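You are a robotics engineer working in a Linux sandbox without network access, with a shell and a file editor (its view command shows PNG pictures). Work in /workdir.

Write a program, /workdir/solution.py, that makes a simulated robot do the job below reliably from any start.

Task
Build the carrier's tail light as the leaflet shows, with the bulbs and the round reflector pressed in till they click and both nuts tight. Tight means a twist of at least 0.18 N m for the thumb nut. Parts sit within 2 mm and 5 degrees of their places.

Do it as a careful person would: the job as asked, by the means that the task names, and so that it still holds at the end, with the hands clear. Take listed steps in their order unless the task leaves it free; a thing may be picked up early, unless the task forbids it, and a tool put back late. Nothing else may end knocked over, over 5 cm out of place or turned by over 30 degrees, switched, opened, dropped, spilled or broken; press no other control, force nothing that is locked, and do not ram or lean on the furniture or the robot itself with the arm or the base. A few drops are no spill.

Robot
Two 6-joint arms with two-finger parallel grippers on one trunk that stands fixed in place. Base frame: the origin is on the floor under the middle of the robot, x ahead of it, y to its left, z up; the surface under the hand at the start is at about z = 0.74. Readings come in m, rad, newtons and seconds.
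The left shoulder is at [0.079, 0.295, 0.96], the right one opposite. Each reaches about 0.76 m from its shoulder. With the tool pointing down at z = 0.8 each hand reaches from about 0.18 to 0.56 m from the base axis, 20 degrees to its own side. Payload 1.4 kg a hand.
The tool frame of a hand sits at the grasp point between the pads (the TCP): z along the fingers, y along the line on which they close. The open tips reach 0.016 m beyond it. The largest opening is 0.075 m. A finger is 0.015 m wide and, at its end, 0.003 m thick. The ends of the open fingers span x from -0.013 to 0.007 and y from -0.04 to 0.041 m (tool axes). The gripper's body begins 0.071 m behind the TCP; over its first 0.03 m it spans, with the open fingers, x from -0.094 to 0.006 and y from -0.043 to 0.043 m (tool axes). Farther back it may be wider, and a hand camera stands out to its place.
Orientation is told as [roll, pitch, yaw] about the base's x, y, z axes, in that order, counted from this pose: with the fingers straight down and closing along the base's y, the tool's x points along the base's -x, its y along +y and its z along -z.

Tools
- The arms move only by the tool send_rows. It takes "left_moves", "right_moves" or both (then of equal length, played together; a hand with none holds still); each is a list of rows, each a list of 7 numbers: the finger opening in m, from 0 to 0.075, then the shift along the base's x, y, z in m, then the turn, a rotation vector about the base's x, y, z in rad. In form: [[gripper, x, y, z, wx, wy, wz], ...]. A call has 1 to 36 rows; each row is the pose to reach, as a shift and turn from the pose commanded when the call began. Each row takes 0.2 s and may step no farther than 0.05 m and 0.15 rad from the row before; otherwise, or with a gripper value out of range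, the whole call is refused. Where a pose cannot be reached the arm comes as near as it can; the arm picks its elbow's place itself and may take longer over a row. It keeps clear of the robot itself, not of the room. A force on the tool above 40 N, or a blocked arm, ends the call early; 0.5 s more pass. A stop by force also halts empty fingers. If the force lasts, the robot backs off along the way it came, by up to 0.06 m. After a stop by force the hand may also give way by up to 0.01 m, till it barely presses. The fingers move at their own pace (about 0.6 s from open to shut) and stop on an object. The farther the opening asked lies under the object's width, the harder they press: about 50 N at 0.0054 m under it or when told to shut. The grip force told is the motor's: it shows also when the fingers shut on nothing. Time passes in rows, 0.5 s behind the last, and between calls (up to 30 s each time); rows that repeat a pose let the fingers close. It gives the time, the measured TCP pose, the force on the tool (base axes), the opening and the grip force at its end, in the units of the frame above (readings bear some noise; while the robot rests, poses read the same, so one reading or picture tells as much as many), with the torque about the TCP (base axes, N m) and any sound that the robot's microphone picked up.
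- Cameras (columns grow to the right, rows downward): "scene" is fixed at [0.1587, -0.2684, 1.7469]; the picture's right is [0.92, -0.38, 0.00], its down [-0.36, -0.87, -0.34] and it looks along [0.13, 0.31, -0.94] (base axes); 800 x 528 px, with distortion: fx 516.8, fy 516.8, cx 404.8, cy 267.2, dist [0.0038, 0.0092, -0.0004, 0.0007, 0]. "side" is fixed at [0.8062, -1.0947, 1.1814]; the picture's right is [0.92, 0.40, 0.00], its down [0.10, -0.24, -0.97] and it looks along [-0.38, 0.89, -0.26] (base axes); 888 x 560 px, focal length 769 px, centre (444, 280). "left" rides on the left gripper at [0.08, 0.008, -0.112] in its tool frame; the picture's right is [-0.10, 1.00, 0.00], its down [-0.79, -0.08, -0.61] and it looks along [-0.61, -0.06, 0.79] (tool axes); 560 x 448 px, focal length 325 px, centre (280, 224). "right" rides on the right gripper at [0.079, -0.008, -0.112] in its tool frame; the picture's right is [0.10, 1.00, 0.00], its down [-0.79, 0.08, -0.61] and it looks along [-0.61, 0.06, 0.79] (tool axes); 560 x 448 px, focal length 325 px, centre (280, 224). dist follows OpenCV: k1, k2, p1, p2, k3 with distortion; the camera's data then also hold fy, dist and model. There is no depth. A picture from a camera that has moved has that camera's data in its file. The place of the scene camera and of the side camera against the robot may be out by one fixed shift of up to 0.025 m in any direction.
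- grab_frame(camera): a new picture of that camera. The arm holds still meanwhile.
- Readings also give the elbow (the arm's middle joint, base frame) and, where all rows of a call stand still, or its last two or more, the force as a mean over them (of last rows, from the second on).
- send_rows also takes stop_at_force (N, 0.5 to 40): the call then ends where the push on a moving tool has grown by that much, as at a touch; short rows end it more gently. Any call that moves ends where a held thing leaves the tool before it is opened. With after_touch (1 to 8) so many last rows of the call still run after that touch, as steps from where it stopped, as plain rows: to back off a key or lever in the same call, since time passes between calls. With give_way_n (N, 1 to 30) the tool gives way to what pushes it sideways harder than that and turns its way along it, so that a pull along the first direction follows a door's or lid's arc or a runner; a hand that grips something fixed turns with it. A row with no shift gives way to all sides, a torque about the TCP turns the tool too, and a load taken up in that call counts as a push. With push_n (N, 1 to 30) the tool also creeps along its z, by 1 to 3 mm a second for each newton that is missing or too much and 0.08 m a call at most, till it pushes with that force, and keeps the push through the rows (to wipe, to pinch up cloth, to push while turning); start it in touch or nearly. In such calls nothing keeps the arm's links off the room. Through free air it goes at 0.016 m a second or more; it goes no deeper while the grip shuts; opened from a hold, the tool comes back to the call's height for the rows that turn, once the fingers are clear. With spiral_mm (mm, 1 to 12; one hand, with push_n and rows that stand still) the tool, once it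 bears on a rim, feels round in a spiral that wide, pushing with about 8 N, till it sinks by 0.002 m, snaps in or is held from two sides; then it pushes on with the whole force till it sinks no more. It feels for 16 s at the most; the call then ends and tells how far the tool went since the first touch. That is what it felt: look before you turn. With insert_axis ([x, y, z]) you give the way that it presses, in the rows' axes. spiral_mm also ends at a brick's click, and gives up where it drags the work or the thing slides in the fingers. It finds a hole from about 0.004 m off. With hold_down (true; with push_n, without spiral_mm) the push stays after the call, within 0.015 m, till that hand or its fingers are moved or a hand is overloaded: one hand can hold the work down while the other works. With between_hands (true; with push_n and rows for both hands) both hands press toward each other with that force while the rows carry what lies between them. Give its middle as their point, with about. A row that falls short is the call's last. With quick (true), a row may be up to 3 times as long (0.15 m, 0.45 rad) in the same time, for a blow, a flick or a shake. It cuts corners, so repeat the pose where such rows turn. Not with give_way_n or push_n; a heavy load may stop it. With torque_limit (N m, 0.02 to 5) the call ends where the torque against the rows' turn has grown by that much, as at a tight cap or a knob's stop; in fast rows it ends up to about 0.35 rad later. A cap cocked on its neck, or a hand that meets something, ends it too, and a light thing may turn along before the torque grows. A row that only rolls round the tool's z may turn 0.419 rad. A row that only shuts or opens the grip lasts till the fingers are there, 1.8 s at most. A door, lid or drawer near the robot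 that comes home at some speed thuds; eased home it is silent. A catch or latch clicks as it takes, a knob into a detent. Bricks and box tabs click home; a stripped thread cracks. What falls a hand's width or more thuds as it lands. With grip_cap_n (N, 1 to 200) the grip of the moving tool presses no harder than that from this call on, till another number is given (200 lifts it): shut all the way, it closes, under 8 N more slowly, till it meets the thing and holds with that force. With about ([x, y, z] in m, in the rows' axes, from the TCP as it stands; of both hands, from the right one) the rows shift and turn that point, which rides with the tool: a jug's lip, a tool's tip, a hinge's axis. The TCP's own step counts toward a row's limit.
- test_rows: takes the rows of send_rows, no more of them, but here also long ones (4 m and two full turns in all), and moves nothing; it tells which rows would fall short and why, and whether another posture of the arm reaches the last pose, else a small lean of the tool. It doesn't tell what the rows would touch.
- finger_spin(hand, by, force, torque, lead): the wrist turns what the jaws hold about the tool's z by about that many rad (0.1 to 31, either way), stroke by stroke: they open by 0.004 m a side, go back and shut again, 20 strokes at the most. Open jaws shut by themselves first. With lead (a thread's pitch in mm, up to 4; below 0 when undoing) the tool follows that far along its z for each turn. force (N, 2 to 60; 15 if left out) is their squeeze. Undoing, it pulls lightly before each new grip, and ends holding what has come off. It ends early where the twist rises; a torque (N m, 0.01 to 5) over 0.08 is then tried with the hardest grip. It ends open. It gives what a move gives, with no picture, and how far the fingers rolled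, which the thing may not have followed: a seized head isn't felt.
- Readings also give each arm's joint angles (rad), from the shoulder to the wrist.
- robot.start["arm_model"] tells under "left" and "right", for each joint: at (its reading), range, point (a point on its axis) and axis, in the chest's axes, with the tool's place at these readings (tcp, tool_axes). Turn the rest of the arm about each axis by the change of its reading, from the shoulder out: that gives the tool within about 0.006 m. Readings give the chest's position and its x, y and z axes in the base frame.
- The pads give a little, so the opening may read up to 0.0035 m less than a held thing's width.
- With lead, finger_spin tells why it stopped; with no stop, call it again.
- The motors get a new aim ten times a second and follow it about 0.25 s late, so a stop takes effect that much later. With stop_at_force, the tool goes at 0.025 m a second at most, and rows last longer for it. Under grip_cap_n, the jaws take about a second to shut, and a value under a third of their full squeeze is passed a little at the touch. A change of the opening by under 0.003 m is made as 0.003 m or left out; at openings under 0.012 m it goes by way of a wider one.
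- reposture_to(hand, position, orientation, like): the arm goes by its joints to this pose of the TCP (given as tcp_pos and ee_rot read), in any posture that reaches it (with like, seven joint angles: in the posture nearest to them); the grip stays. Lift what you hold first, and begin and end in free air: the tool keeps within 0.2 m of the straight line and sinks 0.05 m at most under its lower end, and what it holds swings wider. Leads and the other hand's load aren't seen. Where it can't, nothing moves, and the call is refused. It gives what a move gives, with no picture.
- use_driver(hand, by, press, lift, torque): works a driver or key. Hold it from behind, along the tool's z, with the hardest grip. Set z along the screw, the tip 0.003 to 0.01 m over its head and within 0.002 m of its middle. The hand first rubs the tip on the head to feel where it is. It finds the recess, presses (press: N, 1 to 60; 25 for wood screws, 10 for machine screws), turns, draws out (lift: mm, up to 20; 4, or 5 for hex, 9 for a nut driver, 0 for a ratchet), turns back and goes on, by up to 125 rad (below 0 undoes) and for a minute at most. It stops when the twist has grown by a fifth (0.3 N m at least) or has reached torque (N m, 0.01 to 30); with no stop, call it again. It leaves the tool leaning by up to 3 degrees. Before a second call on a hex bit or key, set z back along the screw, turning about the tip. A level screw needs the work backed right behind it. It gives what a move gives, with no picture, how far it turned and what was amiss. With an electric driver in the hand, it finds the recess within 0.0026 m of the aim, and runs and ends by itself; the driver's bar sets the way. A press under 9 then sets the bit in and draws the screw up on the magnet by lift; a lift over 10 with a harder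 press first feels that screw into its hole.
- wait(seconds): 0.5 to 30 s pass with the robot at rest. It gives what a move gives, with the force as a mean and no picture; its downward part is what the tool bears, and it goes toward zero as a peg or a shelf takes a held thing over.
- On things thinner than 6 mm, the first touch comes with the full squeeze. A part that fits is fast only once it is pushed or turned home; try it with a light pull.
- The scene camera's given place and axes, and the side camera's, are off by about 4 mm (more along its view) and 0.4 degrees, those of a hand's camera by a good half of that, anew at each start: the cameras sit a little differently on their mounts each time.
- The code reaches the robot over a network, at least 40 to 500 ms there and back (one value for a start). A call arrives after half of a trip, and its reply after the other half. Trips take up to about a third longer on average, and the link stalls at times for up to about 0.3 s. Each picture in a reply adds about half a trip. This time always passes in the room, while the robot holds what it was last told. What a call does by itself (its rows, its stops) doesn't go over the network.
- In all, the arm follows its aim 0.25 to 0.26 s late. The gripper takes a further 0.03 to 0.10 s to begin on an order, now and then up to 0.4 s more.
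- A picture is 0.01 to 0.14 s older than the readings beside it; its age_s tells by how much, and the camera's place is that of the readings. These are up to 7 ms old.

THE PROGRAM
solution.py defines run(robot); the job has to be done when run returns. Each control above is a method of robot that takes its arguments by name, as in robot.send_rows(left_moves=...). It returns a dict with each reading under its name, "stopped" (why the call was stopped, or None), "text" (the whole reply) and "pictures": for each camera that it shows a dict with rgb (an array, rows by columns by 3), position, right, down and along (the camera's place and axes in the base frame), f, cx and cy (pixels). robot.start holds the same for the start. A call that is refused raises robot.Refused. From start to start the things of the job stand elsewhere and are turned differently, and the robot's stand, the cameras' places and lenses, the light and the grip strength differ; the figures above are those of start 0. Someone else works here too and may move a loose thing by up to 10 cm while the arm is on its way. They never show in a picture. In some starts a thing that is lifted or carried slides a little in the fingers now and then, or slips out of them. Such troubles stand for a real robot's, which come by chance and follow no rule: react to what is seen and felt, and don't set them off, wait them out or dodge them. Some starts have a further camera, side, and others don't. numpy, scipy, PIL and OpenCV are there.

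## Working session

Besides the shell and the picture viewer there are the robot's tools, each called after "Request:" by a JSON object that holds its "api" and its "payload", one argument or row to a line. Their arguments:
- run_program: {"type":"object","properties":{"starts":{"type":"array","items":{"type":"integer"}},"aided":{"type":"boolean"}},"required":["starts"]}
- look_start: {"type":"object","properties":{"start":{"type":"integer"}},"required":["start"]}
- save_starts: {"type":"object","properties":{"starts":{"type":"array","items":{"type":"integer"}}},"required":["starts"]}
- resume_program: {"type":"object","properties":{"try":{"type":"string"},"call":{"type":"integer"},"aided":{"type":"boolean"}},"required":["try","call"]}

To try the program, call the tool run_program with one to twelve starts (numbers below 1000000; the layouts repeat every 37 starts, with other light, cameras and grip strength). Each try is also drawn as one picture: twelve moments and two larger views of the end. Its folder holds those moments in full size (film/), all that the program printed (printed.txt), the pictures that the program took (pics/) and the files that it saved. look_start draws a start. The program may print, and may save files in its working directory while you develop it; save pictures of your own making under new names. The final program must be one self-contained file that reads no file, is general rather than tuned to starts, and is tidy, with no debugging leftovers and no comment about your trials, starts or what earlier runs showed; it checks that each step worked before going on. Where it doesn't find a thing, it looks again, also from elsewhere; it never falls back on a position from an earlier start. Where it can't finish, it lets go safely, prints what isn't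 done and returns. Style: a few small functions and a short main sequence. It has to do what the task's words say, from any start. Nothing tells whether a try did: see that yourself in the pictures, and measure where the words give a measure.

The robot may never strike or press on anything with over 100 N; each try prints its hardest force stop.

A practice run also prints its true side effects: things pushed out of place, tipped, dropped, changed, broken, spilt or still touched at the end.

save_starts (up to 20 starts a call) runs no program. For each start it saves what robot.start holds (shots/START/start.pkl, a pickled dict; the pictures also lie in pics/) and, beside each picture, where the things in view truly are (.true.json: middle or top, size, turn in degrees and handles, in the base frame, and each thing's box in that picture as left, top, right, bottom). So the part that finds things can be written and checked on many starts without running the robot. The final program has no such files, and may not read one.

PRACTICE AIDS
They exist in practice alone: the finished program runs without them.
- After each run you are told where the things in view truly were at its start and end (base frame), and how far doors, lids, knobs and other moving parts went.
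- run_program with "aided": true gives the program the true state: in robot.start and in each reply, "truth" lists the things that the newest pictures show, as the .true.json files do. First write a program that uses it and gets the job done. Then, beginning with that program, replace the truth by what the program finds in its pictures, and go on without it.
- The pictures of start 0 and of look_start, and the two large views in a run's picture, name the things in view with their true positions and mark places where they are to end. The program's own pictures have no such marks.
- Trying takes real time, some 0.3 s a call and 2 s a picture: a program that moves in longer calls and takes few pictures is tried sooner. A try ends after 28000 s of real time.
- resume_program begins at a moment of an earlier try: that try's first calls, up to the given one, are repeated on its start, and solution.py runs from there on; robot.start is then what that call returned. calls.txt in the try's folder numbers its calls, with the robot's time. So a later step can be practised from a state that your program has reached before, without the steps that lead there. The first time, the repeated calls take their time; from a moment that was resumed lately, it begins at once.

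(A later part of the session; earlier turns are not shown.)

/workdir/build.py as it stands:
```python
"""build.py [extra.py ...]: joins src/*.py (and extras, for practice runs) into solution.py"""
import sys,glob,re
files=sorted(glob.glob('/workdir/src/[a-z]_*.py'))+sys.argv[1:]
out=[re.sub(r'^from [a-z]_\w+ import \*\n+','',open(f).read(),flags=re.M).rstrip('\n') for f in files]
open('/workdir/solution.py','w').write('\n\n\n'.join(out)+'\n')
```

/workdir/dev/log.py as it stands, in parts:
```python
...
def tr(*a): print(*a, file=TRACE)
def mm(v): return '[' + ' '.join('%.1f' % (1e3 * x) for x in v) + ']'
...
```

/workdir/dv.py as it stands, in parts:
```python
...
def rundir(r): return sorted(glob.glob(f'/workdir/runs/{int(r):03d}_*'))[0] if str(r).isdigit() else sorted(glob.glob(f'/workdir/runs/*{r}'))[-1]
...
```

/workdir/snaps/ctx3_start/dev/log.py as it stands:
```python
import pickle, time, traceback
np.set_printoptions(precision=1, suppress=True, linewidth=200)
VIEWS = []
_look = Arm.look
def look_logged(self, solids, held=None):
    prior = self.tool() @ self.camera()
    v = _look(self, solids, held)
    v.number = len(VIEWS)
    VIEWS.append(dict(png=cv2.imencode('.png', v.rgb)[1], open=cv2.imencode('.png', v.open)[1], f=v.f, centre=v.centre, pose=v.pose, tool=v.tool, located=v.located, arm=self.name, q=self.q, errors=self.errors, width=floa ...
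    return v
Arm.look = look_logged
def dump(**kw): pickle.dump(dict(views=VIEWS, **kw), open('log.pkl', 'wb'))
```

```bash
cd /workdir && grep -v '^ #' runs/015_start0/trace.txt | cut -c1-230; cat runs/015_start0/printed.txt
```

```text
   examined cup[-62.6 237.1 749.2] ax(-0.3 0.1) ['cup[-63.0 237.0 760.0] t0 z[0.749, 0.771]']
PLAN cup[-62.6 237.1 749.2] ax(-0.3 0.1) chrome -> cup[0.0 112.0 769.0] ax(0.0 0.0) left cost 0.0 lean 0 depth 7.5 tool z [0.01, -0.0, -1.0]
   in hand cup[-1.2 -0.2 22.4] ax(3.0 -0.3) moved [0.2 -0.2 -0.3] belief 0.38 world cup[-62.7 237.1 749.4] ax(-2.8 0.4) mid [-63.2 237.2 760.4] ['cup[-63.0 237.0 760.0] t0 z[0.749, 0.771]']
   in hand cup[-0.8 -0.2 22.0] ax(3.8 -0.3) moved [0.6 -0.0 -0.4] belief 0.43 world cup[1.5 112.9 793.9] ax(-0.6 0.6) mid [1.4 113.0 804.9] ['cup[2.0 113.0 804.0] t3 z[0.791, 0.816]']
   lowered to [0.0 112.0 783.4] miss [-0.9 1.0 -1.6]
   in hand cup[-0.7 -0.3 22.0] ax(3.8 -0.3) moved [0.1 -0.0 0.0] belief 0.42 world cup[-1.4 112.7 781.8] ax(1.0 0.2) mid [-1.3 112.7 792.8] ['cup[0.0 112.0 791.0] t4 z[0.778, 0.804]']
   lowered to [0.0 112.0 767.0] miss [-1.5 1.0 2.6]
   after cup[0.0 112.2 768.9] ax(-0.2 -0.0) belief 0.55 ['cup[0.0 112.0 780.0] t0 z[0.769, 0.791]']
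CHECKPOINT 81 cup cpu 1
   examined cup[18.2 302.0 749.2] ax(-0.3 0.3) ['cup[18.0 302.0 760.0] t0 z[0.749, 0.771]']
PLAN cup[18.2 302.0 749.2] ax(-0.3 0.3) chrome -> cup[0.0 56.0 769.0] ax(0.0 0.0) left cost 0.0 lean 0 depth 7.5 tool z [0.0, -0.01, -1.0]
   in hand cup[1.3 0.4 23.0] ax(-1.1 -1.4) moved [0.3 0.1 0.1] belief 0.42 world cup[18.2 302.4 749.0] ax(0.3 -0.0) mid [18.3 302.4 760.0] ['cup[18.0 302.0 760.0] t0 z[0.749, 0.771]']
   in hand cup[0.9 0.3 23.4] ax(-0.7 -1.4) moved [-0.3 -0.1 0.4] belief 0.44 world cup[-1.8 56.8 792.4] ax(0.0 0.4) mid [-1.7 56.9 803.4] ['cup[-2.0 57.0 803.0] t0 z[0.792, 0.814]']
   lowered to [0.0 56.0 783.4] miss [-1.0 0.9 -0.4]
   in hand cup[0.9 0.2 23.4] ax(-0.8 -1.3) moved [0.0 -0.0 0.0] belief 0.36 world cup[-1.4 56.7 783.3] ax(-0.2 0.8) mid [-1.5 56.8 794.3] ['cup[-2.0 57.0 794.0] t1 z[0.783, 0.805]']
   lowered to [0.0 56.0 767.0] miss [0.6 -0.0 2.3]
   after cup[0.4 55.8 769.0] ax(-0.2 -0.5) belief 0.59 ['cup[0.0 56.0 780.0] t0 z[0.769, 0.791]']
CHECKPOINT 112 cup cpu 2
   examined cup[142.4 276.1 746.3] ax(25.7 0.3) ['cup[147.0 277.0 756.0] t26 z[0.738, 0.774]']
PLAN cup[142.4 276.1 746.3] ax(25.7 0.3) chrome -> cup[0.0 0.0 769.0] ax(0.0 0.0) left cost 0.8 lean -25 depth 7.5 tool z [-0.01, -0.0, -1.0]
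   in hand cup[8.2 0.2 19.3] ax(-26.4 -0.0) moved [-0.3 0.1 -0.3] belief 0.18 world cup[142.1 276.6 746.9] ax(26.8 0.4) mid [147.0 276.7 756.7] ['cup[148.0 277.0 759.0] t26 z[0.741, 0.777]']
   in hand cup[7.1 0.0 18.5] ax(-23.2 -0.2) moved [-0.6 -0.1 -1.0] belief 0.43 world cup[3.2 2.0 792.0] ax(-2.3 2.0) mid [2.7 2.4 803.0] ['cup[3.0 3.0 803.0] t1 z[0.792, 0.815]']
   lowered to [0.0 0.0 783.4] miss [-1.9 0.9 -2.8]
   in hand cup[7.1 0.3 18.5] ax(-23.2 -0.3) moved [0.1 0.2 -0.0] belief 0.42 world cup[-2.0 0.8 780.5] ax(-1.9 2.1) mid [-2.3 1.2 791.5] ['cup[-3.0 1.0 792.0] t1 z[0.78, 0.803]']
   lowered to [0.0 0.0 767.0] miss [0.3 -0.4 1.2]
   after cup[-0.5 -0.8 769.4] ax(-0.1 -0.1) belief 0.39 ['cup[-1.0 -1.0 780.0] t0 z[0.769, 0.791]']
CHECKPOINT 144 cup cpu 3
   examined cup[89.9 301.9 749.1] ax(0.2 0.3) ['cup[90.0 302.0 760.0] t0 z[0.749, 0.771]']
PLAN cup[89.9 301.9 749.1] ax(0.2 0.3) chrome -> cup[0.0 -56.0 769.0] ax(0.0 0.0) left cost 0.1 lean -5 depth 7.5 tool z [0.08, 0.01, -1.0]
   in hand cup[1.0 0.2 24.9] ax(-4.9 -0.8) moved [0.5 0.0 0.2] belief 0.35 world cup[90.0 301.9 749.1] ax(0.5 0.3) mid [90.0 301.9 760.1] ['cup[90.0 302.0 760.0] t0 z[0.749, 0.771]']
   in hand cup[1.0 0.2 24.8] ax(-5.0 -0.9) moved [0.0 0.0 -0.0] belief 0.40 world cup[-0.5 -53.7 795.5] ax(-0.0 0.1) mid [-0.5 -53.7 806.5] ['cup[0.0 -54.0 806.0] t1 z[0.795, 0.817]']
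   lowered to [0.0 -56.0 783.4] miss [-1.5 2.1 -2.4]
   in hand cup[1.1 0.0 24.9] ax(-5.0 -0.8) moved [0.1 -0.2 0.0] belief 0.34 world cup[-2.1 -54.3 781.0] ax(0.4 0.4) mid [-2.0 -54.2 792.0] ['cup[-2.0 -54.0 791.0] t1 z[0.78, 0.803]']
   lowered to [0.0 -56.0 767.0] miss [-0.2 0.4 2.5]
   after cup[-0.1 -56.2 768.8] ax(-0.1 0.1) belief 0.45 ['cup[0.0 -56.0 780.0] t0 z[0.769, 0.791]']
CHECKPOINT 171 cup cpu 4
   examined cup[-68.8 338.8 752.4] ax(4.0 68.5) ['cup[-68.0 350.0 757.0] t69 z[0.729, 0.785]']
PLAN cup[-68.8 338.8 752.4] ax(4.0 68.5) chrome -> cup[0.0 -112.0 769.0] ax(0.0 0.0) left cost 0.9 lean -30 depth 7.5 tool z [-0.05, -0.63, -0.78]
   in hand cup[10.3 0.1 20.4] ax(-30.8 -1.1) moved [0.8 -0.1 -0.3] belief 0.31 world cup[-68.9 338.7 753.0] ax(4.1 68.4) mid [-68.1 348.9 757.0] ['cup[-68.0 349.0 757.0] t69 z[0.729, 0.785]']
   in hand cup[10.7 0.2 19.6] ax(-30.9 -1.3) moved [0.5 0.1 -0.8] belief 0.37 world cup[-0.9 -109.9 792.6] ax(0.3 0.1) mid [-0.8 -109.9 803.6] ['cup[0.0 -111.0 803.0] t0 z[0.792, 0.814]']
   lowered to [0.0 -112.0 783.4] miss [1.3 1.3 -1.7]
   in hand cup[10.8 0.4 19.5] ax(-31.0 -1.5) moved [0.0 0.1 -0.1] belief 0.38 world cup[0.8 -110.8 782.3] ax(-0.4 0.4) mid [0.8 -110.7 793.3] ['cup[1.0 -112.0 793.0] t1 z[0.781, 0.804]']
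   lowered to [0.0 -112.0 767.0] miss [0.2 -0.0 2.1]
   after cup[-0.1 -112.5 769.7] ax(-0.1 0.1) belief 0.44 ['cup[0.0 -113.0 780.0] t0 z[0.769, 0.791]']
CHECKPOINT 203 cup cpu 5
   examined bulb[27.1 -225.9 749.7] ax(-0.0 -0.2) ['bulb[27.0 -226.0 767.0] t0 z[0.749, 0.785]']
PLAN bulb[27.1 -225.9 749.7] ax(-0.0 -0.2) white -> bulb[0.0 112.0 769.0] ax(0.0 0.0) right cost 1.9 lean 5 depth 12.5 tool z [-0.08, -0.03, -1.0]
   in hand bulb[-6.5 -0.0 37.1] ax(6.3 0.0) moved [-0.2 -0.0 -0.1] belief 0.43 world bulb[27.1 -225.4 749.7] ax(-0.0 -0.2) mid [27.1 -225.5 767.7] ['bulb[27.0 -226.0 767.0] t1 z[0.749, 0.785]']
   in hand bulb[-5.4 -0.4 37.1] ax(4.2 0.3) moved [0.5 -0.3 -0.1] belief 0.42 world bulb[-38.2 57.3 840.3] ax(-0.2 -1.2) mid [-38.2 56.9 858.3] ['bulb[-38.0 57.0 857.0] t2 z[0.839, 0.875]']
   lowered to [0.0 112.0 783.4] miss [-26.5 -35.2 -11.4]
   in hand bulb[-5.3 -0.2 37.1] ax(4.0 0.3) moved [0.0 0.1 -0.1] belief 0.51 world bulb[-29.7 74.5 771.7] ax(1.2 -1.6) mid [-29.3 74.0 789.7] ['bulb[-30.0 73.0 789.0] t2 z[0.77, 0.807]']
   lowered to [0.0 112.0 767.0] miss [-17.2 -21.8 -1.9]
   SNAP False
   after bulb[-0.2 112.2 769.0] ax(-0.0 -0.0) belief 0.07 ['bulb[-21.0 85.0 781.0] t0 z[0.763, 0.799]']
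CHECKPOINT 248 bulb cpu 7
   examined bulb[-150.1 -211.5 762.9] ax(-86.7 3.2) ['bulb[-175.0 -215.0 758.0] t90 z[0.747, 0.77]']
PLAN bulb[-150.1 -211.5 762.9] ax(-86.7 3.2) white -> bulb[-99.0 -124.4 758.3] ax(30.0 -60.0) right cost 6.3 lean 110 depth 12.5 tool z [-0.33, 0.01, -0.94]
   in hand bulb[-26.3 -0.2 -1.0] ax(70.7 0.5) moved [0.3 -0.1 -0.1] belief 0.20 world bulb[-151.4 -212.4 762.8] ax(-86.6 3.4) mid [-169.4 -211.3 762.8] ['bulb[-175.0 -215.0 758.0] t90 z[0.747, 0.77]']
   in hand bulb[-26.5 -0.1 -0.3] ax(71.6 0.4) moved [-0.1 0.2 0.4] belief 0.21 world bulb[-99.4 -128.3 775.9] ax(29.6 -60.4) mid [-90.5 -144.0 776.2] ['bulb[-94.0 -149.0 770.0] t91 z[0.759, 0.782]']
   lowered to [-99.0 -124.4 756.8] miss [-0.8 -3.0 6.0]
   examined bulb[-104.5 -133.1 757.6] ax(28.3 -61.7) ['bulb[-96.0 -149.0 758.0] t90 z[0.747, 0.77]']
PLAN bulb[-104.5 -133.1 757.6] ax(28.3 -61.7) white -> bulb[-89.7 218.5 749.5] ax(-0.9 4.9) right cost 3.8 lean -55 depth 12.5 tool z [-0.26, 0.48, -0.84]
   in hand bulb[22.6 -0.2 26.9] ax(-53.5 0.5) moved [-0.1 0.0 0.3] belief 0.47 world bulb[-104.2 -132.4 757.3] ax(28.3 -61.5) mid [-95.7 -148.2 758.2] ['bulb[-96.0 -148.0 758.0] t90 z[0.746, 0.77]']
   in hand bulb[22.9 -0.3 26.4] ax(-53.6 0.6) moved [0.3 -0.2 -0.5] belief 0.61 world bulb[-88.3 215.7 765.2] ax(-0.3 5.6) mid [-88.4 217.5 783.1] ['bulb[-87.0 218.0 783.0] t8 z[0.764, 0.802]']
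   lowered to [-89.7 218.5 748.0] miss [-0.7 -1.2 1.8]
   examined bulb[-89.3 216.9 748.9] ax(-0.1 0.1) ['bulb[-90.0 217.0 767.0] t0 z[0.749, 0.785]']
PLAN bulb[-89.3 216.9 748.9] ax(-0.1 0.1) white -> bulb[0.0 56.0 769.0] ax(0.0 0.0) left cost 1.0 lean 0 depth 12.5 tool z [0.0, -0.0, -1.0]
   in hand bulb[-0.9 -0.7 35.1] ax(-2.4 1.1) moved [-0.1 -0.3 -0.6] belief 0.47 world bulb[-89.4 218.2 749.3] ax(1.4 -0.6) mid [-89.0 218.0 767.3] ['bulb[-89.0 218.0 767.0] t0 z[0.749, 0.785]']
   in hand bulb[-0.7 -0.6 34.6] ax(-2.8 1.0) moved [0.1 0.0 -0.5] belief 0.37 world bulb[-4.5 56.9 797.7] ax(0.8 -0.4) mid [-4.3 56.8 815.7] ['bulb[-4.0 56.0 815.0] t1 z[0.797, 0.833]']
   lowered to [0.0 56.0 783.4] miss [-3.0 1.0 -1.5]
   in hand bulb[-0.7 -0.8 34.7] ax(-2.7 1.0) moved [0.0 -0.1 0.1] belief 0.39 world bulb[-2.9 56.9 781.9] ax(-0.7 -0.9) mid [-3.1 56.6 799.9] ['bulb[-3.0 56.0 799.0] t3 z[0.781, 0.818]']
   lowered to [0.0 56.0 767.0] miss [-0.4 -0.7 3.8]
   SNAP True
   after bulb[0.4 56.2 769.4] ax(0.2 -0.6) belief 0.22 ['bulb[0.0 56.0 787.0] t0 z[0.769, 0.805]']
CHECKPOINT 333 bulb cpu 15
   examined bulb[27.5 -267.7 750.0] ax(-0.7 -0.1) ['bulb[27.0 -268.0 767.0] t0 z[0.749, 0.785]']
PLAN bulb[27.5 -267.7 750.0] ax(-0.7 -0.1) white -> bulb[0.0 0.0 769.0] ax(0.0 0.0) right cost 1.0 lean 0 depth 12.5 tool z [0.01, 0.0, -1.0]
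   in hand bulb[-0.1 -0.0 36.4] ax(-1.4 0.1) moved [0.0 -0.0 -0.2] belief 0.34 world bulb[27.2 -268.1 750.0] ax(-0.3 -0.0) mid [27.1 -268.1 768.0] ['bulb[27.0 -268.0 767.0] t1 z[0.749, 0.785]']
   in hand bulb[0.6 0.0 36.1] ax(-2.6 0.1) moved [0.3 0.1 -0.2] belief 0.41 world bulb[-2.8 1.5 803.3] ax(1.2 0.4) mid [-2.4 1.7 821.3] ['bulb[-2.0 1.0 819.0] t0 z[0.801, 0.838]']
   lowered to [0.0 0.0 783.4] miss [-1.0 0.6 -0.2]
   in hand bulb[0.6 -0.0 36.2] ax(-2.5 0.1) moved [0.1 -0.0 0.1] belief 0.22 world bulb[-0.9 -0.0 783.4] ax(0.5 1.2) mid [-0.7 0.4 801.4] ['bulb[0.0 0.0 800.0] t1 z[0.782, 0.818]']
   lowered to [0.0 0.0 767.0] miss [-1.1 0.5 4.1]
   SNAP True
   after bulb[0.4 0.1 769.9] ax(0.5 0.0) belief 0.75 ['bulb[0.0 0.0 787.0] t0 z[0.769, 0.805]']
CHECKPOINT 365 bulb cpu 16
   examined bulb[0.7 -289.2 758.8] ax(0.6 -88.1) ['bulb[1.0 -307.0 759.0] t90 z[0.747, 0.77]']
PLAN bulb[0.7 -289.2 758.8] ax(0.6 -88.1) white -> bulb[-103.1 72.3 758.3] ax(10.0 80.0) right cost 7.2 lean 80 depth 12.5 tool z [0.17, -0.03, -0.98]
   in hand bulb[-1.8 18.1 9.4] ax(1.0 -88.9) moved [1.3 0.1 -0.2] belief 0.45 world bulb[-0.5 -289.7 758.7] ax(-0.2 -88.5) mid [-0.5 -307.7 759.2] ['bulb[0.0 -308.0 759.0] t88 z[0.747, 0.77]']
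   in hand bulb[-1.3 18.1 9.2] ax(0.8 -89.1) moved [0.5 -0.0 -0.2] belief 0.60 world bulb[-103.7 71.6 789.9] ax(10.0 80.0) mid [-100.6 89.3 789.9] ['bulb[-101.0 89.0 789.0] t90 z[0.776, 0.801]']
   lowered to [-103.1 72.3 756.8] miss [0.3 -0.1 32.8]
   examined bulb[-103.3 71.9 759.1] ax(9.6 80.4) ['bulb[-100.0 89.0 759.0] t90 z[0.746, 0.771]']
PLAN bulb[-103.3 71.9 759.1] ax(9.6 80.4) white -> bulb[-130.0 -50.0 749.0] ax(0.0 0.0) left cost 3.4 lean -50 depth 12.5 tool z [-0.11, -0.63, -0.77]
Traceback (most recent call last):
  File "solution.py", line 1378, in run
    fetch(b, near(b, kind, 0, y * 1e3), seat)
    ~~~~~^^^^^^^^^^^^^^^^^^^^^^^^^^^^^^^^^^^^
  File "solution.py", line 1366, in fetch
    way = plan(b, part, seat); take(b, part, way)
                               ~~~~^^^^^^^^^^^^^^
  File "solution.py", line 1229, in take
    raise Trouble(f'the fingers missed the {part.kind}')
<run_path>.Trouble: the fingers missed the bulb
```

```bash
cd /workdir && awk '/CHECKPOINT 365/,0' runs/015_start0/trace.txt | cut -c1-200 | tail -42; cat > tmp/l1.py <<'E'
from dv import *
rows=[l.split() for r in sys.argv[1:] for l in open(rundir(r)+'/lags.txt')]
for r in rows[:75]:
    q0,a0,a,q=np.array(r[5:],float).reshape(4,6)*1e3
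    print(r[0],r[2],'%-7s%-7s'%(r[3],r[4]),'moved',' '.join('%6.1f'%x for x in q-q0),' | aim chg',' '.join('%6.1f'%x for x in a-a0),' | lag',' '.join('%5.1f'%x for x in a-q))
E
./py tmp/l1.py 15
```

```text
 #370 516s send_r r n12 [-2.5 -28.5 -5.3]  tcp[369.9 -286.9 800.1] F[-2.1  1.1  0. ] w44.3/0 
 #371 look r ok tool [-4.8 -308.1 799.5] corr [0.2 0.2 -0.4] n 200 0.92
 #372 518s send_r r n1 [3.0 1.7 0.1]  tcp[371.5 -285.9 800.1] F[ 5.6  0.2 -1.7] w44.3/0 
 #373 518s send_r r n1 [0.5 0.6 0.0]  tcp[372.5 -284.6 800.1] F[ 1.6 -0.2 -0.2] w44.3/0 
 #374 519s send_r r n1 [-2.2 -2.4 -0.0]  tcp[371.2 -285.7 800.4] F[ 2.2 -0.6 -0.1] w44.3/0 
 #375 520s send_r r n1 [1.8 0.1 0.1]  tcp[371.9 -285.4 800.2] F[4.1 0.  0.7] w44.3/0 
 #376 522s send_r r n6 [-6.4 0.2 -33.7]  tcp[367.6 -285.0 769.8] F[ 0.  -0.2  1.7] w44.3/0 
 #377 523s send_r r n1 [6.5 -0.5 0.3]  tcp[371.5 -285.6 768.9] F[-3.2  0.1  0.9] w44.3/0 
 #378 524s send_r r n1 [0.3 0.8 -0.0]  tcp[372.7 -285.1 769.2] F[-1.8 -0.3  0.4] w44.3/0 
 #379 525s send_r r n1 [-3.6 -0.2 -0.2]  tcp[372.1 -285.9 769.1] F[ 1.1  0.1 -0.3] w44.3/0 
 #380 526s send_r r n2 [0.0 0.0 0.0] {'grip_cap_n': 200} tcp[370.7 -286.5 768.8] F[-3.1  0.2  0.6] w34.9/50 
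 #381 look r ok tool [-3.7 -307.5 768.3] corr [0.2 -0.1 -0.1] n 152 0.91
   in hand bulb[-1.8 18.1 9.4] ax(1.0 -88.9) moved [1.3 0.1 -0.2] belief 0.45 world bulb[-0.5 -289.7 758.7] ax(-0.2 -88.5) mid [-0.5 -307.7 759.2] ['bulb[0.0 -308.0 759.0] t88 z[0.747, 0.77]']
 #382 528s send_r r n3 [1.2 -1.0 32.9]  tcp[369.3 -286.7 797.9] F[-0.2 -0.4 -1.8] w34.9/50 
 #383 535s send_r r n27 [-109.8 408.6 -10.5]  tcp[263.8 123.7 807.1] F[-2.9 -8.8  1. ] w34.9/50 
 #384 536s wait r n0  {'seconds': 0.5} tcp[264.0 123.6 807.1] F[-1.6 -1.7 -0.3] w34.9/50 
 #385 look r ok tool [-99.6 89.2 799.2] corr [-0.3 0.0 -0.1] n 157 0.77
   in hand bulb[-1.3 18.1 9.2] ax(0.8 -89.1) moved [0.5 -0.0 -0.2] belief 0.60 world bulb[-103.7 71.6 789.9] ax(10.0 80.0) mid [-100.6 89.3 789.9] ['bulb[-101.0 89.0 789.0] t90 z[0.776, 0.801]']
 #386 537s send_r r n1 [1.5 0.3 0.4]  tcp[264.7 124.2 806.7] F[0.8 0.7 3.3] w34.9/50 
 #387 538s send_r r n6 [-2.2 2.1 -31.2]  tcp[264.9 124.2 806.9] F[0.9 1.3 0.4] w34.9/50 
   lowered to [-103.1 72.3 756.8] miss [0.3 -0.1 32.8]
 #388 540s send_r r n2 [0.0 0.0 0.0]  tcp[264.5 123.0 807.0] F[-0.5 -2.8 -0.6] w47.2/0 
 #389 541s send_r r n4 [3.8 0.7 71.4]  tcp[266.9 124.4 871.9] F[-0.8 -0.6 -1.3] w47.2/0 
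 #390 543s send_r r n3 [24.3 -7.9 5.2]  tcp[291.3 118.8 885.3] F[2.6 3.5 2.9] w47.2/0 
 #391 544s wait r n0  {'seconds': 0.5} tcp[291.1 119.0 884.9] F[0.3 0.2 0.6] w47.2/0 
 #392 545s wait r n0  {'seconds': 0.5} tcp[291.1 118.9 884.9] F[0.9 0.  0.7] w47.2/0 
 #393 look r ok tool [-72.8 86.5 876.0] corr [0.2 0.1 -0.4] n 242 0.81
 #394 548s send_r r n11 [-43.1 -23.8 -36.8]  tcp[248.3 92.6 848.0] F[2.3 8.8 0.9] w47.2/0 
 #395 look r ok tool [-113.8 60.3 842.3] corr [0.1 -0.4 -0.7] n 179 0.88
   examined bulb[-103.3 71.9 759.1] ax(9.6 80.4) ['bulb[-100.0 89.0 759.0] t90 z[0.746, 0.771]']
PLAN bulb[-103.3 71.9 759.1] ax(9.6 80.4) white -> bulb[-130.0 -50.0 749.0] ax(0.0 0.0) left cost 3.4 lean -50 depth 12.5 tool z [-0.11, -0.63, -0.77]
 #396 555s send_r r n19 [10.2 -561.6 146.6]  tcp[257.9 -471.1 991.6] F[ 5.1 -3.3  2.4] w47.2/0 
 #397 559s send_r l n13 [10.0 -346.4 -191.4]  tcp[271.0 120.9 799.0] F[-0.3  1.9  2.7] w20.5/0 
 #398 look l ok tool [-97.0 105.7 798.3] corr [-0.5 1.0 0.2] n 118 0.89
 #399 560s send_r l n1 [-0.8 1.5 -2.0]  tcp[268.5 121.9 797.0] F[0.5 0.  0.5] w20.5/0 
 #400 561s send_r l n1 [3.8 0.2 -1.1]  tcp[270.5 122.7 795.9] F[-0.1  0.1  2.3] w20.5/0 
 #401 563s send_r l n6 [0.0 -0.9 -26.9]  tcp[278.4 117.8 782.4] F[-1.5  5.  13.4] w20.5/0 
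 #402 564s send_r l n1 [-5.3 4.0 -4.2]  tcp[278.1 118.2 781.9] F[1.5 4.  7.9] w20.5/0 
 #403 565s send_r l n1 [-4.9 4.1 -3.9]  tcp[277.0 118.1 781.6] F[1.9 1.1 5.5] w20.5/0 
 #404 566s send_r l n1 [-5.1 4.2 -3.7]  tcp[276.8 117.8 781.5] F[-1.6 -0.2 12. ] w20.5/0 
 #405 567s send_r l n1 [-5.3 4.4 -3.4]  tcp[276.6 118.1 781.3] F[ 1.6 -1.5  9.1] w20.9/0 
 #406 568s send_r l n2 [0.0 0.0 0.0] {'grip_cap_n': 200} tcp[267.3 129.4 765.8] F[2.4 1.5 6.3] w0.0/35 
53 6 follow fly     moved -204.2  -83.1  -84.3  -87.1 -309.6 -337.4  | aim chg -209.8 -102.6 -107.8 -104.0 -303.9 -344.9  | lag  -5.0 -14.1 -17.5 -13.3   3.2  -7.8
55 8 follow fly     moved   -8.5  106.2  117.5  110.8  -16.9 1003.8  | aim chg   -7.2  120.4  123.0  111.3  -16.4 1011.6  | lag  -3.2   5.2  -3.4  -4.7   3.8   3.3
57 14 follow fly     moved -140.9  232.5  257.9  431.9  161.4 -1264.4  | aim chg -140.3  230.0  272.2  441.6  165.4 -1265.6  | lag  -2.6   2.7  10.8   5.0   7.8   2.1
59 1 centre take    moved   -0.6   -0.6   -0.2   -2.3    9.1    0.6  | aim chg    0.0    0.0    0.0    0.0    6.0    0.0  | lag  -2.0   3.3   9.2   7.4   0.6   1.4
60 1 centre take    moved   -0.2   -1.3   -1.5    0.7   -2.0    0.2  | aim chg    0.0    0.0    0.0    2.3   -5.0    0.0  | lag  -1.8   4.6  10.8   9.0  -2.4   1.2
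61 6 follow slide   moved    0.7  -84.8   35.8  112.6    0.3    1.3  | aim chg    1.2  -91.6   28.9  108.9    2.4   -0.7  | lag  -1.2  -2.2   3.8   5.3  -0.3  -0.8
62 1 centre take    moved    4.3   -6.6   -0.7    6.8   -2.2   -7.3  | aim chg    0.0    0.0    0.0    8.2    0.0    0.0  | lag  -5.5   4.4   4.5   6.8   1.8   6.5
63 1 centre take    moved    1.2   -0.3    1.1    7.1   -7.2   -0.2  | aim chg    0.0    0.0    0.0    5.3   -6.4    0.0  | lag  -6.7   4.7   3.4   5.0   2.6   6.7
64 1 centre take    moved   -0.3    0.2    0.3    0.2    2.0   -0.7  | aim chg    0.0    0.0    0.0    0.0    3.9    0.0  | lag  -6.4   4.5   3.1   4.8   4.5   7.4
65 1 centre take    moved   -0.2   -1.2   -1.7   -1.2    7.1    1.2  | aim chg    0.0    0.0    0.0    0.0    2.3    0.0  | lag  -6.2   5.6   4.8   6.0  -0.2   6.2
66 2 grip   take    moved   -0.8    1.0    1.2    2.1   -2.1   -2.1  | aim chg    0.0    0.0    0.0    0.0    0.0    0.0  | lag  -5.3   4.6   3.6   4.0   1.9   8.3
68 3 follow slide   moved   -3.8   78.7  -45.5 -127.3   -0.9    0.8  | aim chg    5.8   89.6  -44.9 -130.8   -1.9   -8.8  | lag   4.3  15.6   4.3   0.5   0.9  -1.3
69 6 follow fly     moved -323.1 -334.3 -594.6 -303.2   -8.5  -28.9  | aim chg -334.8 -351.1 -597.4 -298.1   -9.7  -23.6  | lag  -7.4  -1.2   1.5   5.6  -0.3   4.0
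71 1 centre lower   moved   -1.4   -7.6  -11.1  -14.3   -9.1   -4.6  | aim chg    0.0    0.0    0.0  -12.4  -10.7    0.0  | lag  -3.1   6.3  12.7   7.2  -1.8   8.5
72 2 follow slide   moved    4.9  -30.5    4.3   19.7    0.4   -5.9  | aim chg    4.9  -30.0    9.2   29.8    2.0  -10.3  | lag  -3.1   6.9  17.6  17.3  -0.3   4.1
74 1 centre lower   moved   -4.0   -0.0    7.1   14.9   -3.8    3.0  | aim chg    0.0    0.0    0.0    5.9   -3.2    0.0  | lag   0.9   6.9  10.5   8.3   0.2   1.1
75 1 centre lower   moved    3.6   -1.6   -0.1   -0.4    2.3   -2.6  | aim chg    0.0    0.0    0.0    1.7    7.1    0.0  | lag  -2.7   8.4  10.6  10.4   5.1   3.7
76 1 centre lower   moved   -3.2    0.0    3.2    6.8    6.6    3.2  | aim chg    0.0    0.0    0.0    2.9    1.0    0.0  | lag   0.5   8.4   7.3   6.5  -0.5   0.4
77 1 centre lower   moved   -0.4    0.9    0.9    0.9   -2.1   -0.6  | aim chg    0.0    0.0    0.0    0.0   -4.4    0.0  | lag   0.9   7.6   6.4   5.6  -2.9   1.1
78 2 follow slide   moved    0.5  -19.6    8.1   19.7   -0.5    2.5  | aim chg   -2.6  -36.6   11.4   32.8    2.8    0.6  | lag  -2.1  -9.5   9.7  18.7   0.3  -0.9
79 2 grip   let_go  moved   -2.2  -12.0    0.4   10.4   -0.8   -0.8  | aim chg    0.0    0.0    0.0    0.0    0.0    0.0  | lag   0.1   2.6   9.3   8.3   1.1  -0.1
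80 3 follow slide   moved    2.1   44.1  -56.3 -108.4    0.6   -0.1  | aim chg    1.3   59.2  -52.6 -104.9   -1.0   -1.3  | lag  -0.7  17.7  13.0  11.9  -0.5  -1.3
82 7 follow fly     moved  567.9 -272.4 -316.2 -483.3   55.0  -20.5  | aim chg  568.5 -292.5 -324.6 -488.6   56.2  -16.7  | lag  -0.1  -2.4   4.6   6.5   0.7   2.6
84 8 follow fly     moved   17.9  118.9  186.2  146.7  -39.6  974.4  | aim chg   18.1  134.3  188.3  144.4  -41.4  980.8  | lag   0.1  12.9   6.7   3.0  -1.1   9.0
86 8 follow fly     moved    5.0  292.4  403.4  556.8    1.9 -820.8  | aim chg    3.4  297.4  413.4  564.1    6.1 -831.2  | lag  -1.5  14.0  16.7  10.4   3.1  -5.9
88 1 centre take    moved    1.0    3.8    6.3  -10.2   -7.8   -7.0  | aim chg    0.0    0.0    0.0  -15.0  -10.7    0.0  | lag  -2.5   5.2   2.7   0.4   0.2   2.5
89 1 centre take    moved   -0.4    3.2    3.0   15.0   -3.3   -0.6  | aim chg    0.0    0.0    0.0   13.9   -4.2    0.0  | lag  -2.1   2.0  -0.3  -0.7  -0.7   3.2
90 6 follow slide   moved    5.4  -68.9   37.0  103.9   -4.3   -7.4  | aim chg    4.6  -75.4   41.2  106.3    0.8   -5.7  | lag  -2.9  -4.5   3.8   1.6   4.4   4.9
91 1 centre take    moved   -3.0   -2.7   -1.0   -2.1   -3.1    1.0  | aim chg    0.0    0.0    0.0    4.9  -10.9    0.0  | lag   0.1  -1.8   4.8   8.6  -3.4   3.9
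92 1 centre take    moved    2.3    2.2    8.3   17.3   -6.5   -0.3  | aim chg    0.0    0.0    0.0    5.5    0.0    0.0  | lag  -2.2  -4.0  -3.4  -3.2   3.1   4.2
93 1 centre take    moved    0.3    0.4    1.7    1.3   -0.0   -0.3  | aim chg    0.0    0.0    0.0    0.0    6.0    0.0  | lag  -2.6  -4.4  -5.1  -4.5   9.1   4.6
94 1 centre take    moved    0.2   -2.1   -3.9   -2.0    4.9   -1.2  | aim chg    0.0    0.0    0.0    9.5    5.8    0.0  | lag  -2.8  -2.3  -1.2   7.0  10.0   5.8
95 2 grip   take    moved   -0.7    0.7    0.9    7.0    5.3   -0.4  | aim chg    0.0    0.0    0.0    0.0    0.0    0.0  | lag  -2.1  -2.9  -2.1   0.0   4.7   6.1
97 3 follow slide   moved    1.2   64.9  -35.2  -99.1   -1.0   -1.2  | aim chg    1.3   77.4  -36.0 -104.1   -4.7   -5.4  | lag  -2.0   9.6  -3.0  -5.0   1.0   2.0
98 9 follow fly     moved -706.1 -144.8 -314.6 -162.4  -22.1   12.2  | aim chg -706.6 -163.5 -315.2 -158.3  -17.6    9.3  | lag  -2.5  -9.1  -3.6  -0.8   5.5  -0.8
100 1 centre lower   moved    0.8   -1.0   -0.2   12.7    0.5   -0.8  | aim chg    0.0    0.0    0.0   11.3    1.0    0.0  | lag  -3.3  -8.0  -3.4  -2.3   4.2   0.0
101 1 centre lower   moved    3.5   -2.5    5.5   -4.1   -2.9   -5.5  | aim chg    0.0    0.0    0.0   -6.3    0.0    0.0  | lag  -6.8  -5.5  -8.9  -4.5   7.1   5.5
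102 1 centre lower   moved   -4.7   -2.5   -6.1    8.3    4.7    2.6  | aim chg    0.0    0.0    0.0   16.0    0.0    0.0  | lag  -2.1  -3.0  -2.8   3.1   2.4   2.9
103 1 centre lower   moved    3.7    0.7   -1.1   -6.7   -2.2    0.3  | aim chg    0.0    0.0    0.0  -13.6    0.0    0.0  | lag  -5.8  -3.7  -1.7  -3.8   4.6   2.5
104 2 follow slide   moved    0.1   -4.2   24.2   29.4    0.0   -0.1  | aim chg    4.8  -11.5   21.6   30.4   -4.6   -1.5  | lag  -1.1 -11.0  -4.3  -2.8  -0.0   1.1
106 1 centre lower   moved   -0.5   -5.1    0.8    5.8   -0.1   -1.5  | aim chg    0.0    0.0    0.0   11.7    0.0    0.0  | lag  -0.7  -5.9  -5.1   3.1   0.1   2.7
107 1 centre lower   moved    1.0   -1.3   -4.1    4.3    0.4    1.0  | aim chg    0.0    0.0    0.0    4.6    0.0    0.0  | lag  -1.6  -4.6  -1.0   3.4  -0.3   1.6
108 1 centre lower   moved   -1.2    0.3    1.1   -4.2   -0.3   -0.8  | aim chg    0.0    0.0    0.0  -11.8    0.0    0.0  | lag  -0.4  -4.9  -2.1  -4.2  -0.0   2.4
109 3 follow slide   moved    1.8  -16.8   21.6   45.4    0.3    0.1  | aim chg   -0.2  -27.2   24.9   50.6    0.0   -1.8  | lag  -2.5 -15.3   1.2   1.0  -0.3   0.5
110 2 grip   let_go  moved   -0.2   -9.2   -0.8   -3.5   -2.5    0.2  | aim chg    0.0    0.0    0.0    0.0    0.0    0.0  | lag  -2.3  -6.1   2.0   4.5   2.2   0.3
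111 3 follow slide   moved    3.9   53.5  -39.8  -91.4   -3.1   -3.9  | aim chg    3.9   64.6  -49.2 -101.6   -2.2   -1.9  | lag  -2.3   5.0  -7.3  -5.7   3.1   2.3
113 8 follow fly     moved  351.8 -518.5 -732.1 -521.6  604.9 -625.8  | aim chg  356.6 -516.7 -710.0 -508.5  606.8 -631.4  | lag   2.5   6.8  14.9   7.5   5.1  -3.4
115 7 follow fly     moved  128.2  297.1  453.4  391.4 -291.3 -894.1  | aim chg  127.4  299.8  439.3  382.8 -301.6 -895.4  | lag   1.8   9.4  -5.2  -3.4  -6.5  -4.8
117 15 follow fly     moved  120.3 -169.5 -341.9 -144.3 -267.4 1446.5  | aim chg  120.9 -193.1 -356.8 -150.2 -265.0 1451.8  | lag   2.3 -14.6 -20.1  -9.4  -1.3   0.8
119 1 centre take    moved    0.6   -2.9    0.2   20.1   -2.6   -2.5  | aim chg    0.0    0.0    0.0   20.6    0.0    0.0  | lag   1.8  -6.1  -9.2  -4.7   1.3   3.3
120 1 centre take    moved    1.2   -0.7    0.0    1.8   -0.1   -1.2  | aim chg    0.0    0.0    0.0   -5.3    0.0    0.0  | lag   0.6  -5.4  -9.3 -11.8   1.4   4.5
121 1 centre take    moved   -1.1   -2.1   -4.8  -11.7   -1.6    1.1  | aim chg    0.0    0.0    0.0   -6.5   -7.4    0.0  | lag   1.6  -3.2  -4.5  -6.5  -4.3   3.5
122 5 follow slide   moved   -0.1  -35.1   45.4   74.5   -0.8   -1.9  | aim chg   -2.2  -37.5   47.8   82.0    4.3   -2.9  | lag  -0.4  -5.7  -2.2   1.0   0.8   2.4
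123 1 centre take    moved   -2.7   -1.0    3.8   12.7   -1.3    0.7  | aim chg    0.0    0.0    0.0   10.3    0.0    0.0  | lag   2.3  -4.7  -6.0  -1.4   2.1   1.7
124 1 centre take    moved    2.0   -8.8  -23.3   -2.4    1.5   -2.0  | aim chg    0.0    0.0    0.0    5.9    3.1    0.0  | lag   0.3   4.1  17.3   6.9   3.6   3.7
125 1 centre take    moved    2.3   -2.0   15.6  -22.4   -1.5    1.7  | aim chg    0.0    0.0    0.0  -28.9    0.0    0.0  | lag  -2.0   6.2   1.7   0.4   5.1   2.0
126 1 centre take    moved   -3.2    3.9    6.7   32.9    1.9    0.2  | aim chg    0.0    0.0    0.0   26.8    0.0    0.0  | lag   1.2   2.3  -5.0  -5.7   3.2   1.8
127 2 grip   take    moved    0.8   -0.8  -11.1  -10.3   -0.0   -0.8  | aim chg    0.0    0.0    0.0    0.0    0.0    0.0  | lag   0.4   3.1   6.1   4.6   3.2   2.6
129 3 follow slide   moved   -0.8   35.8  -46.2  -82.1   -1.0    0.8  | aim chg   -0.7   42.8  -56.2  -92.2   -3.2   -2.3  | lag   0.6  10.1  -3.9  -5.5   1.0  -0.5
130 11 follow fly     moved -733.0  605.0 1030.0  896.1    5.7   29.8  | aim chg -746.4  595.5 1039.8  900.6   16.0   42.2  | lag -12.9   0.6   5.9  -1.0  11.3  11.9
132 1 centre lower   moved   -3.1    0.7    1.1   -2.8  -16.9    0.1  | aim chg    0.0    0.0    0.0   -5.7  -26.0    0.0  | lag  -1.4  -0.1   4.8  -4.0  -5.3   4.4
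133 1 centre lower   moved   -2.4   -2.2    4.2    2.5    8.1    2.1  | aim chg    0.0    0.0    0.0    0.0   10.2    0.0  | lag   1.0   2.1   0.6  -6.5  -3.2   2.4
134 1 centre lower   moved    1.3    0.5    1.4    7.9    1.3    0.7  | aim chg    0.0    0.0    0.0   16.2    7.3    0.0  | lag  -0.3   1.6  -0.8   1.8   2.8   1.7
135 2 follow slide   moved   -3.8  -19.4   15.1   29.5    1.9   -0.2  | aim chg   -0.4  -23.5   15.4   26.2   -2.5   -1.0  | lag   3.0  -2.5  -0.6  -1.6  -1.6   0.9
137 1 centre lower   moved    1.1   -0.5    4.3   15.9   -0.6   -1.0  | aim chg    0.0    0.0    0.0   12.9    7.5    0.0  | lag   1.9  -2.0  -4.9  -4.5   6.5   1.9
138 1 centre lower   moved    0.7   -0.0   -0.1   -0.0   -0.4   -0.6  | aim chg    0.0    0.0    0.0    0.0    2.9    0.0  | lag   1.2  -2.0  -4.9  -4.4   9.7   2.5
139 1 centre lower   moved    1.3   -0.2    0.4    3.6   11.8    3.2  | aim chg    0.0    0.0    0.0    0.0    2.6    0.0  | lag  -0.2  -1.8  -5.2  -8.1   0.5  -0.7
140 1 centre lower   moved   -3.0   -0.0   -1.6   -5.6  -11.0   -0.0  | aim chg    0.0    0.0    0.0   -3.4  -11.6    0.0  | lag   2.8  -1.8  -3.6  -5.9  -0.1  -0.7
141 3 follow slide   moved   -1.6  -23.4   28.7   65.1    5.8    1.4  | aim chg   -1.4  -36.5   24.7   56.6   -0.5   -0.6  | lag   3.0 -14.9  -7.7 -14.4  -6.3  -2.7
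142 2 grip   let_go  moved   -1.3   -2.2   -3.2   -6.9    0.6   -0.6  | aim chg    0.0    0.0    0.0    0.0    0.0    0.0  | lag   4.3 -12.7  -4.5  -7.5  -7.0  -2.1
143 3 follow slide   moved   -1.6   73.0  -30.5 -101.5    1.3   -1.2  | aim chg   -2.0   89.2  -37.9 -102.9    6.0   -0.1  | lag   4.0   3.6 -11.9  -8.8  -2.3  -0.9
145 11 follow fly     moved  592.2 -558.8 -822.7 -1100.3  395.2 -861.9  | aim chg  597.5 -570.8 -831.2 -1104.8  407.6 -867.1  | lag   9.2  -8.3 -20.4 -13.4  10.1  -6.1
147 10 follow fly     moved   93.1  -32.6 -116.8  -99.2 -137.5 1154.0  | aim chg   89.8  -21.0  -92.0  -82.3 -151.9 1159.6  | lag   1.2   3.2  15.8  11.6 -10.7   1.0
149 5 follow fly     moved  132.5  326.1  530.1  648.1 -254.2 -221.7  | aim chg  133.8  338.9  533.9  653.0 -250.1 -225.2  | lag   2.6  16.0  12.8  10.2   0.4  -2.5
151 1 centre take    moved    2.2    1.4    0.2    3.6    4.2   -1.2  | aim chg    0.0    0.0    0.0    3.6    4.2    0.0  | lag   0.4   7.6   8.8   5.2   0.4  -1.2
```

```bash
cd /workdir && cat > dev/e2.py <<'E'
def run(robot):
    w = .0
    for row in ([w, 0, 0, -.01, 0, 0, 0], [w, 0, 0, -.03, 0, 0, 0], [w, .01, 0, -.03, 0, 0, 0], [w, .03, 0, -.03, 0, 0, 0], [w, 0, -.05, -.03, 0, 0, 0], [w, 0, -.1, -.03, 0, 0, 0], [w, 0, .05, -.03, 0, 0, 0]):
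        r = robot.test_rows(right_moves=[row]); print(row, {k: v for k, v in r.items() if k != 'pictures'})
    r = robot.send_rows(right_moves=[[w, 0, 0, -.01, 0, 0, 0]]); print(r['text'])
    robot.send_rows(right_moves=[[w, .01 * k, -.025 * k, .008 * k, 0, 0, 0] for k in range(1, 9)])
    def show(l, r): tr(l, mm(r['right_tcp_pos']), mm(r['right_ee_rot']), mm(r['right_joint angles']), r['clock'])
    for n in (1, 1, 1, 1, 1, 1, 1, 1, 6, 6, 6, 6, 6, 6):
        show(n, robot.send_rows(right_moves=[[w, 0, 0, 0, 0, 0, 0]] * n))
    for k in range(3): show('wait', robot.wait(seconds=2))
    for k in range(3): show('left', robot.send_rows(left_moves=[[.04, 0, 0, 0, 0, 0, 0]]))
    for k in range(14): show('x+', robot.send_rows(right_moves=[[w, .0005, 0, 0, 0, 0, 0]]))
    for k in range(14): show('x-', robot.send_rows(right_moves=[[w, -.0005, 0, 0, 0, 0, 0]]))
E
./py build.py dev/log.py dev/x.py dev/e2.py
```

```text
(no output)
```

Request:
{"api": "resume_program", "payload": {
  "try": "015_start0",
  "call": 385
}}

```text
start 0: the program ran to its end; ended at 603 s after 57 calls; force stops 0; side effects: tail cup2 is still touched; tail bulb4 is still touched; picture: runs/016_start0/film.png
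truly, at the start (base frame, m): reflector cup middle [0.463, 0.322, 0.76], turned -90.0 degrees; orange lens middle [0.221, 0.174, 0.773], turned 143.0 degrees; reflector cup middle [0.52, 0.297, 0.756], turned 88.0 degrees; red lens middle [0.223, 0.051, 0.773], turned 91.0 degrees; reflector cup middle [0.391, 0.322, 0.76], turned -90.0 degrees; red lens middle [0.254, -0.33, 0.769], turned -54.0 degrees; reflector cup middle [0.31, 0.257, 0.76], turned 57.0 degrees; white lens middle [0.206, -0.108, 0.773], turned 121.0 degrees; reflector cup middle [0.305, 0.37, 0.757], turned -161.0 degrees; red lens middle [0.211, 0.37, 0.769], turned 144.0 degrees; lens bezel middle [0.47, 0.02, 0.763], turned -90.0 degrees; push-fit bulb middle [0.4, -0.206, 0.767], turned -90.0 degrees; push-fit bulb middle [0.4, -0.248, 0.767], turned -90.0 degrees; push-fit bulb middle [0.541, -0.251, 0.749], turned 123.0 degrees; push-fit bulb middle [0.198, -0.198, 0.758], turned -6.0 degrees; push-fit bulb middle [0.372, -0.287, 0.758], turned 87.0 degrees
truly, at the end (base frame, m): reflector cup middle [0.373, -0.036, 0.78], turned -140.0 degrees; orange lens middle [0.221, 0.174, 0.773], turned 143.0 degrees; reflector cup middle [0.373, 0.02, 0.78], turned 48.0 degrees; red lens middle [0.223, 0.051, 0.773], turned 91.0 degrees; reflector cup middle [0.259, 0.458, 0.968], turned -85.0 degrees; red lens middle [0.254, -0.33, 0.769], turned -54.0 degrees; reflector cup middle [0.374, 0.132, 0.78], turned 34.0 degrees; white lens middle [0.202, -0.111, 0.773], turned 121.0 degrees; reflector cup middle [0.373, -0.093, 0.78], turned 90.0 degrees; red lens middle [0.211, 0.37, 0.769], turned 144.0 degrees; lens bezel middle [0.47, 0.02, 0.763], turned -90.0 degrees; push-fit bulb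 middle [0.352, 0.105, 0.781], turned -86.0 degrees; push-fit bulb middle [0.373, 0.02, 0.787], turned -90.0 degrees; push-fit bulb middle [0.541, -0.251, 0.749], turned 123.0 degrees; push-fit bulb middle [0.373, 0.076, 0.787], turned -74.0 degrees; push-fit bulb middle [0.321, -0.03, 0.832], turned 170.0 degrees
 'text': "right hand would fall short: row 1 (row 1: the arm would meet the robot's body; short by 0.058 m and 0.0 rad; no clear posture reaches the last pose from here; it does with the tool turned by [-0.262, 0.035, 0.0] rad about the base axes)", 'right hand would fall short': "row 1 (row 1: the arm would meet the robot's body; short by 0.058 m and 0.0 rad; no clear posture reaches the last pose from here; it does with the tool turned by [-0.262, 0.035, 0.0] rad about the base axes)"}
[0.0, 0, -0.1, -0.03, 0, 0, 0] {'stopped': None, 'text': "right hand would fall short: row 1 (row 1: the arm would meet the robot's body; short by 0.104 m and 0.0 rad; no clear posture reaches the last pose from here; it does with the tool turned by [-0.262, 0.035, 0.0] rad about the base axes)", 'right hand would fall short': "row 1 (row 1: the arm would meet the robot's body; short by 0.104 m and 0.0 rad; no clear posture reaches the last pose from here; it does with the tool turned by [-0.262, 0.035, 0.0] rad about the base axes)"}
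[0.0, 0, 0.05, -0.03, 0, 0, 0] {'stopped': None, 'text': "right hand would fall short: row 1 (row 1: the arm would meet the robot's body; short by 0.058 m and 0.0 rad; no clear posture reaches the last pose from here; it does with the tool turned by [0.035, 0.262, 0.017] rad about the base axes)", 'right hand would fall short': "row 1 (row 1: the arm would meet the robot's body; short by 0.058 m and 0.0 rad; no clear posture reaches the last pose from here; it does with the tool turned by [0.035, 0.262, 0.017] rad about the base axes)"}
clock: 539.0
left_tcp_pos: [0.255, 0.4683, 0.9914]
left_ee_rot: [0.002, 0.005, 0.499]
left_contact_force: [0.5, 0.2, 0.1]
left_ft_torque: [0.04, 0.03, 0.05]
left_grip_width: 0.0202
left_gripper_force: 0.0
left_joint angles: [-0.681, 0.113, 0.0, 1.662, 1.372, 1.573, -0.182]
left_elbow: [0.0991, 0.3311, 1.2221]
right_tcp_pos: [0.2638, 0.1237, 0.8073]
right_ee_rot: [-0.065, 0.002, 2.976]
right_contact_force: [-0.1, -1.7, 0.7]
right_ft_torque: [0.0, -0.02, 0.0]
right_grip_width: 0.0349
right_gripper_force: 50.1
right_joint angles: [1.21, 0.808, 0.0, 1.389, 0.88, 1.559, -1.766]
right_elbow: [0.134, -0.1029, 1.1421]
right hand out of reach, approached as far as the arm can: row 1 (row 1: the arm would meet the robot's body; short by 0.011 m and 0.0 rad)
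right joints allow a turn about the tool's z of: [0.0, -0.175]
chest position: [0.0, 0.0001, 0.9602]
chest axes: [[1.0, 0.0, 0.0], [0.0, 1.0, 0.0], [0.0, 0.0, 1.0]]
```

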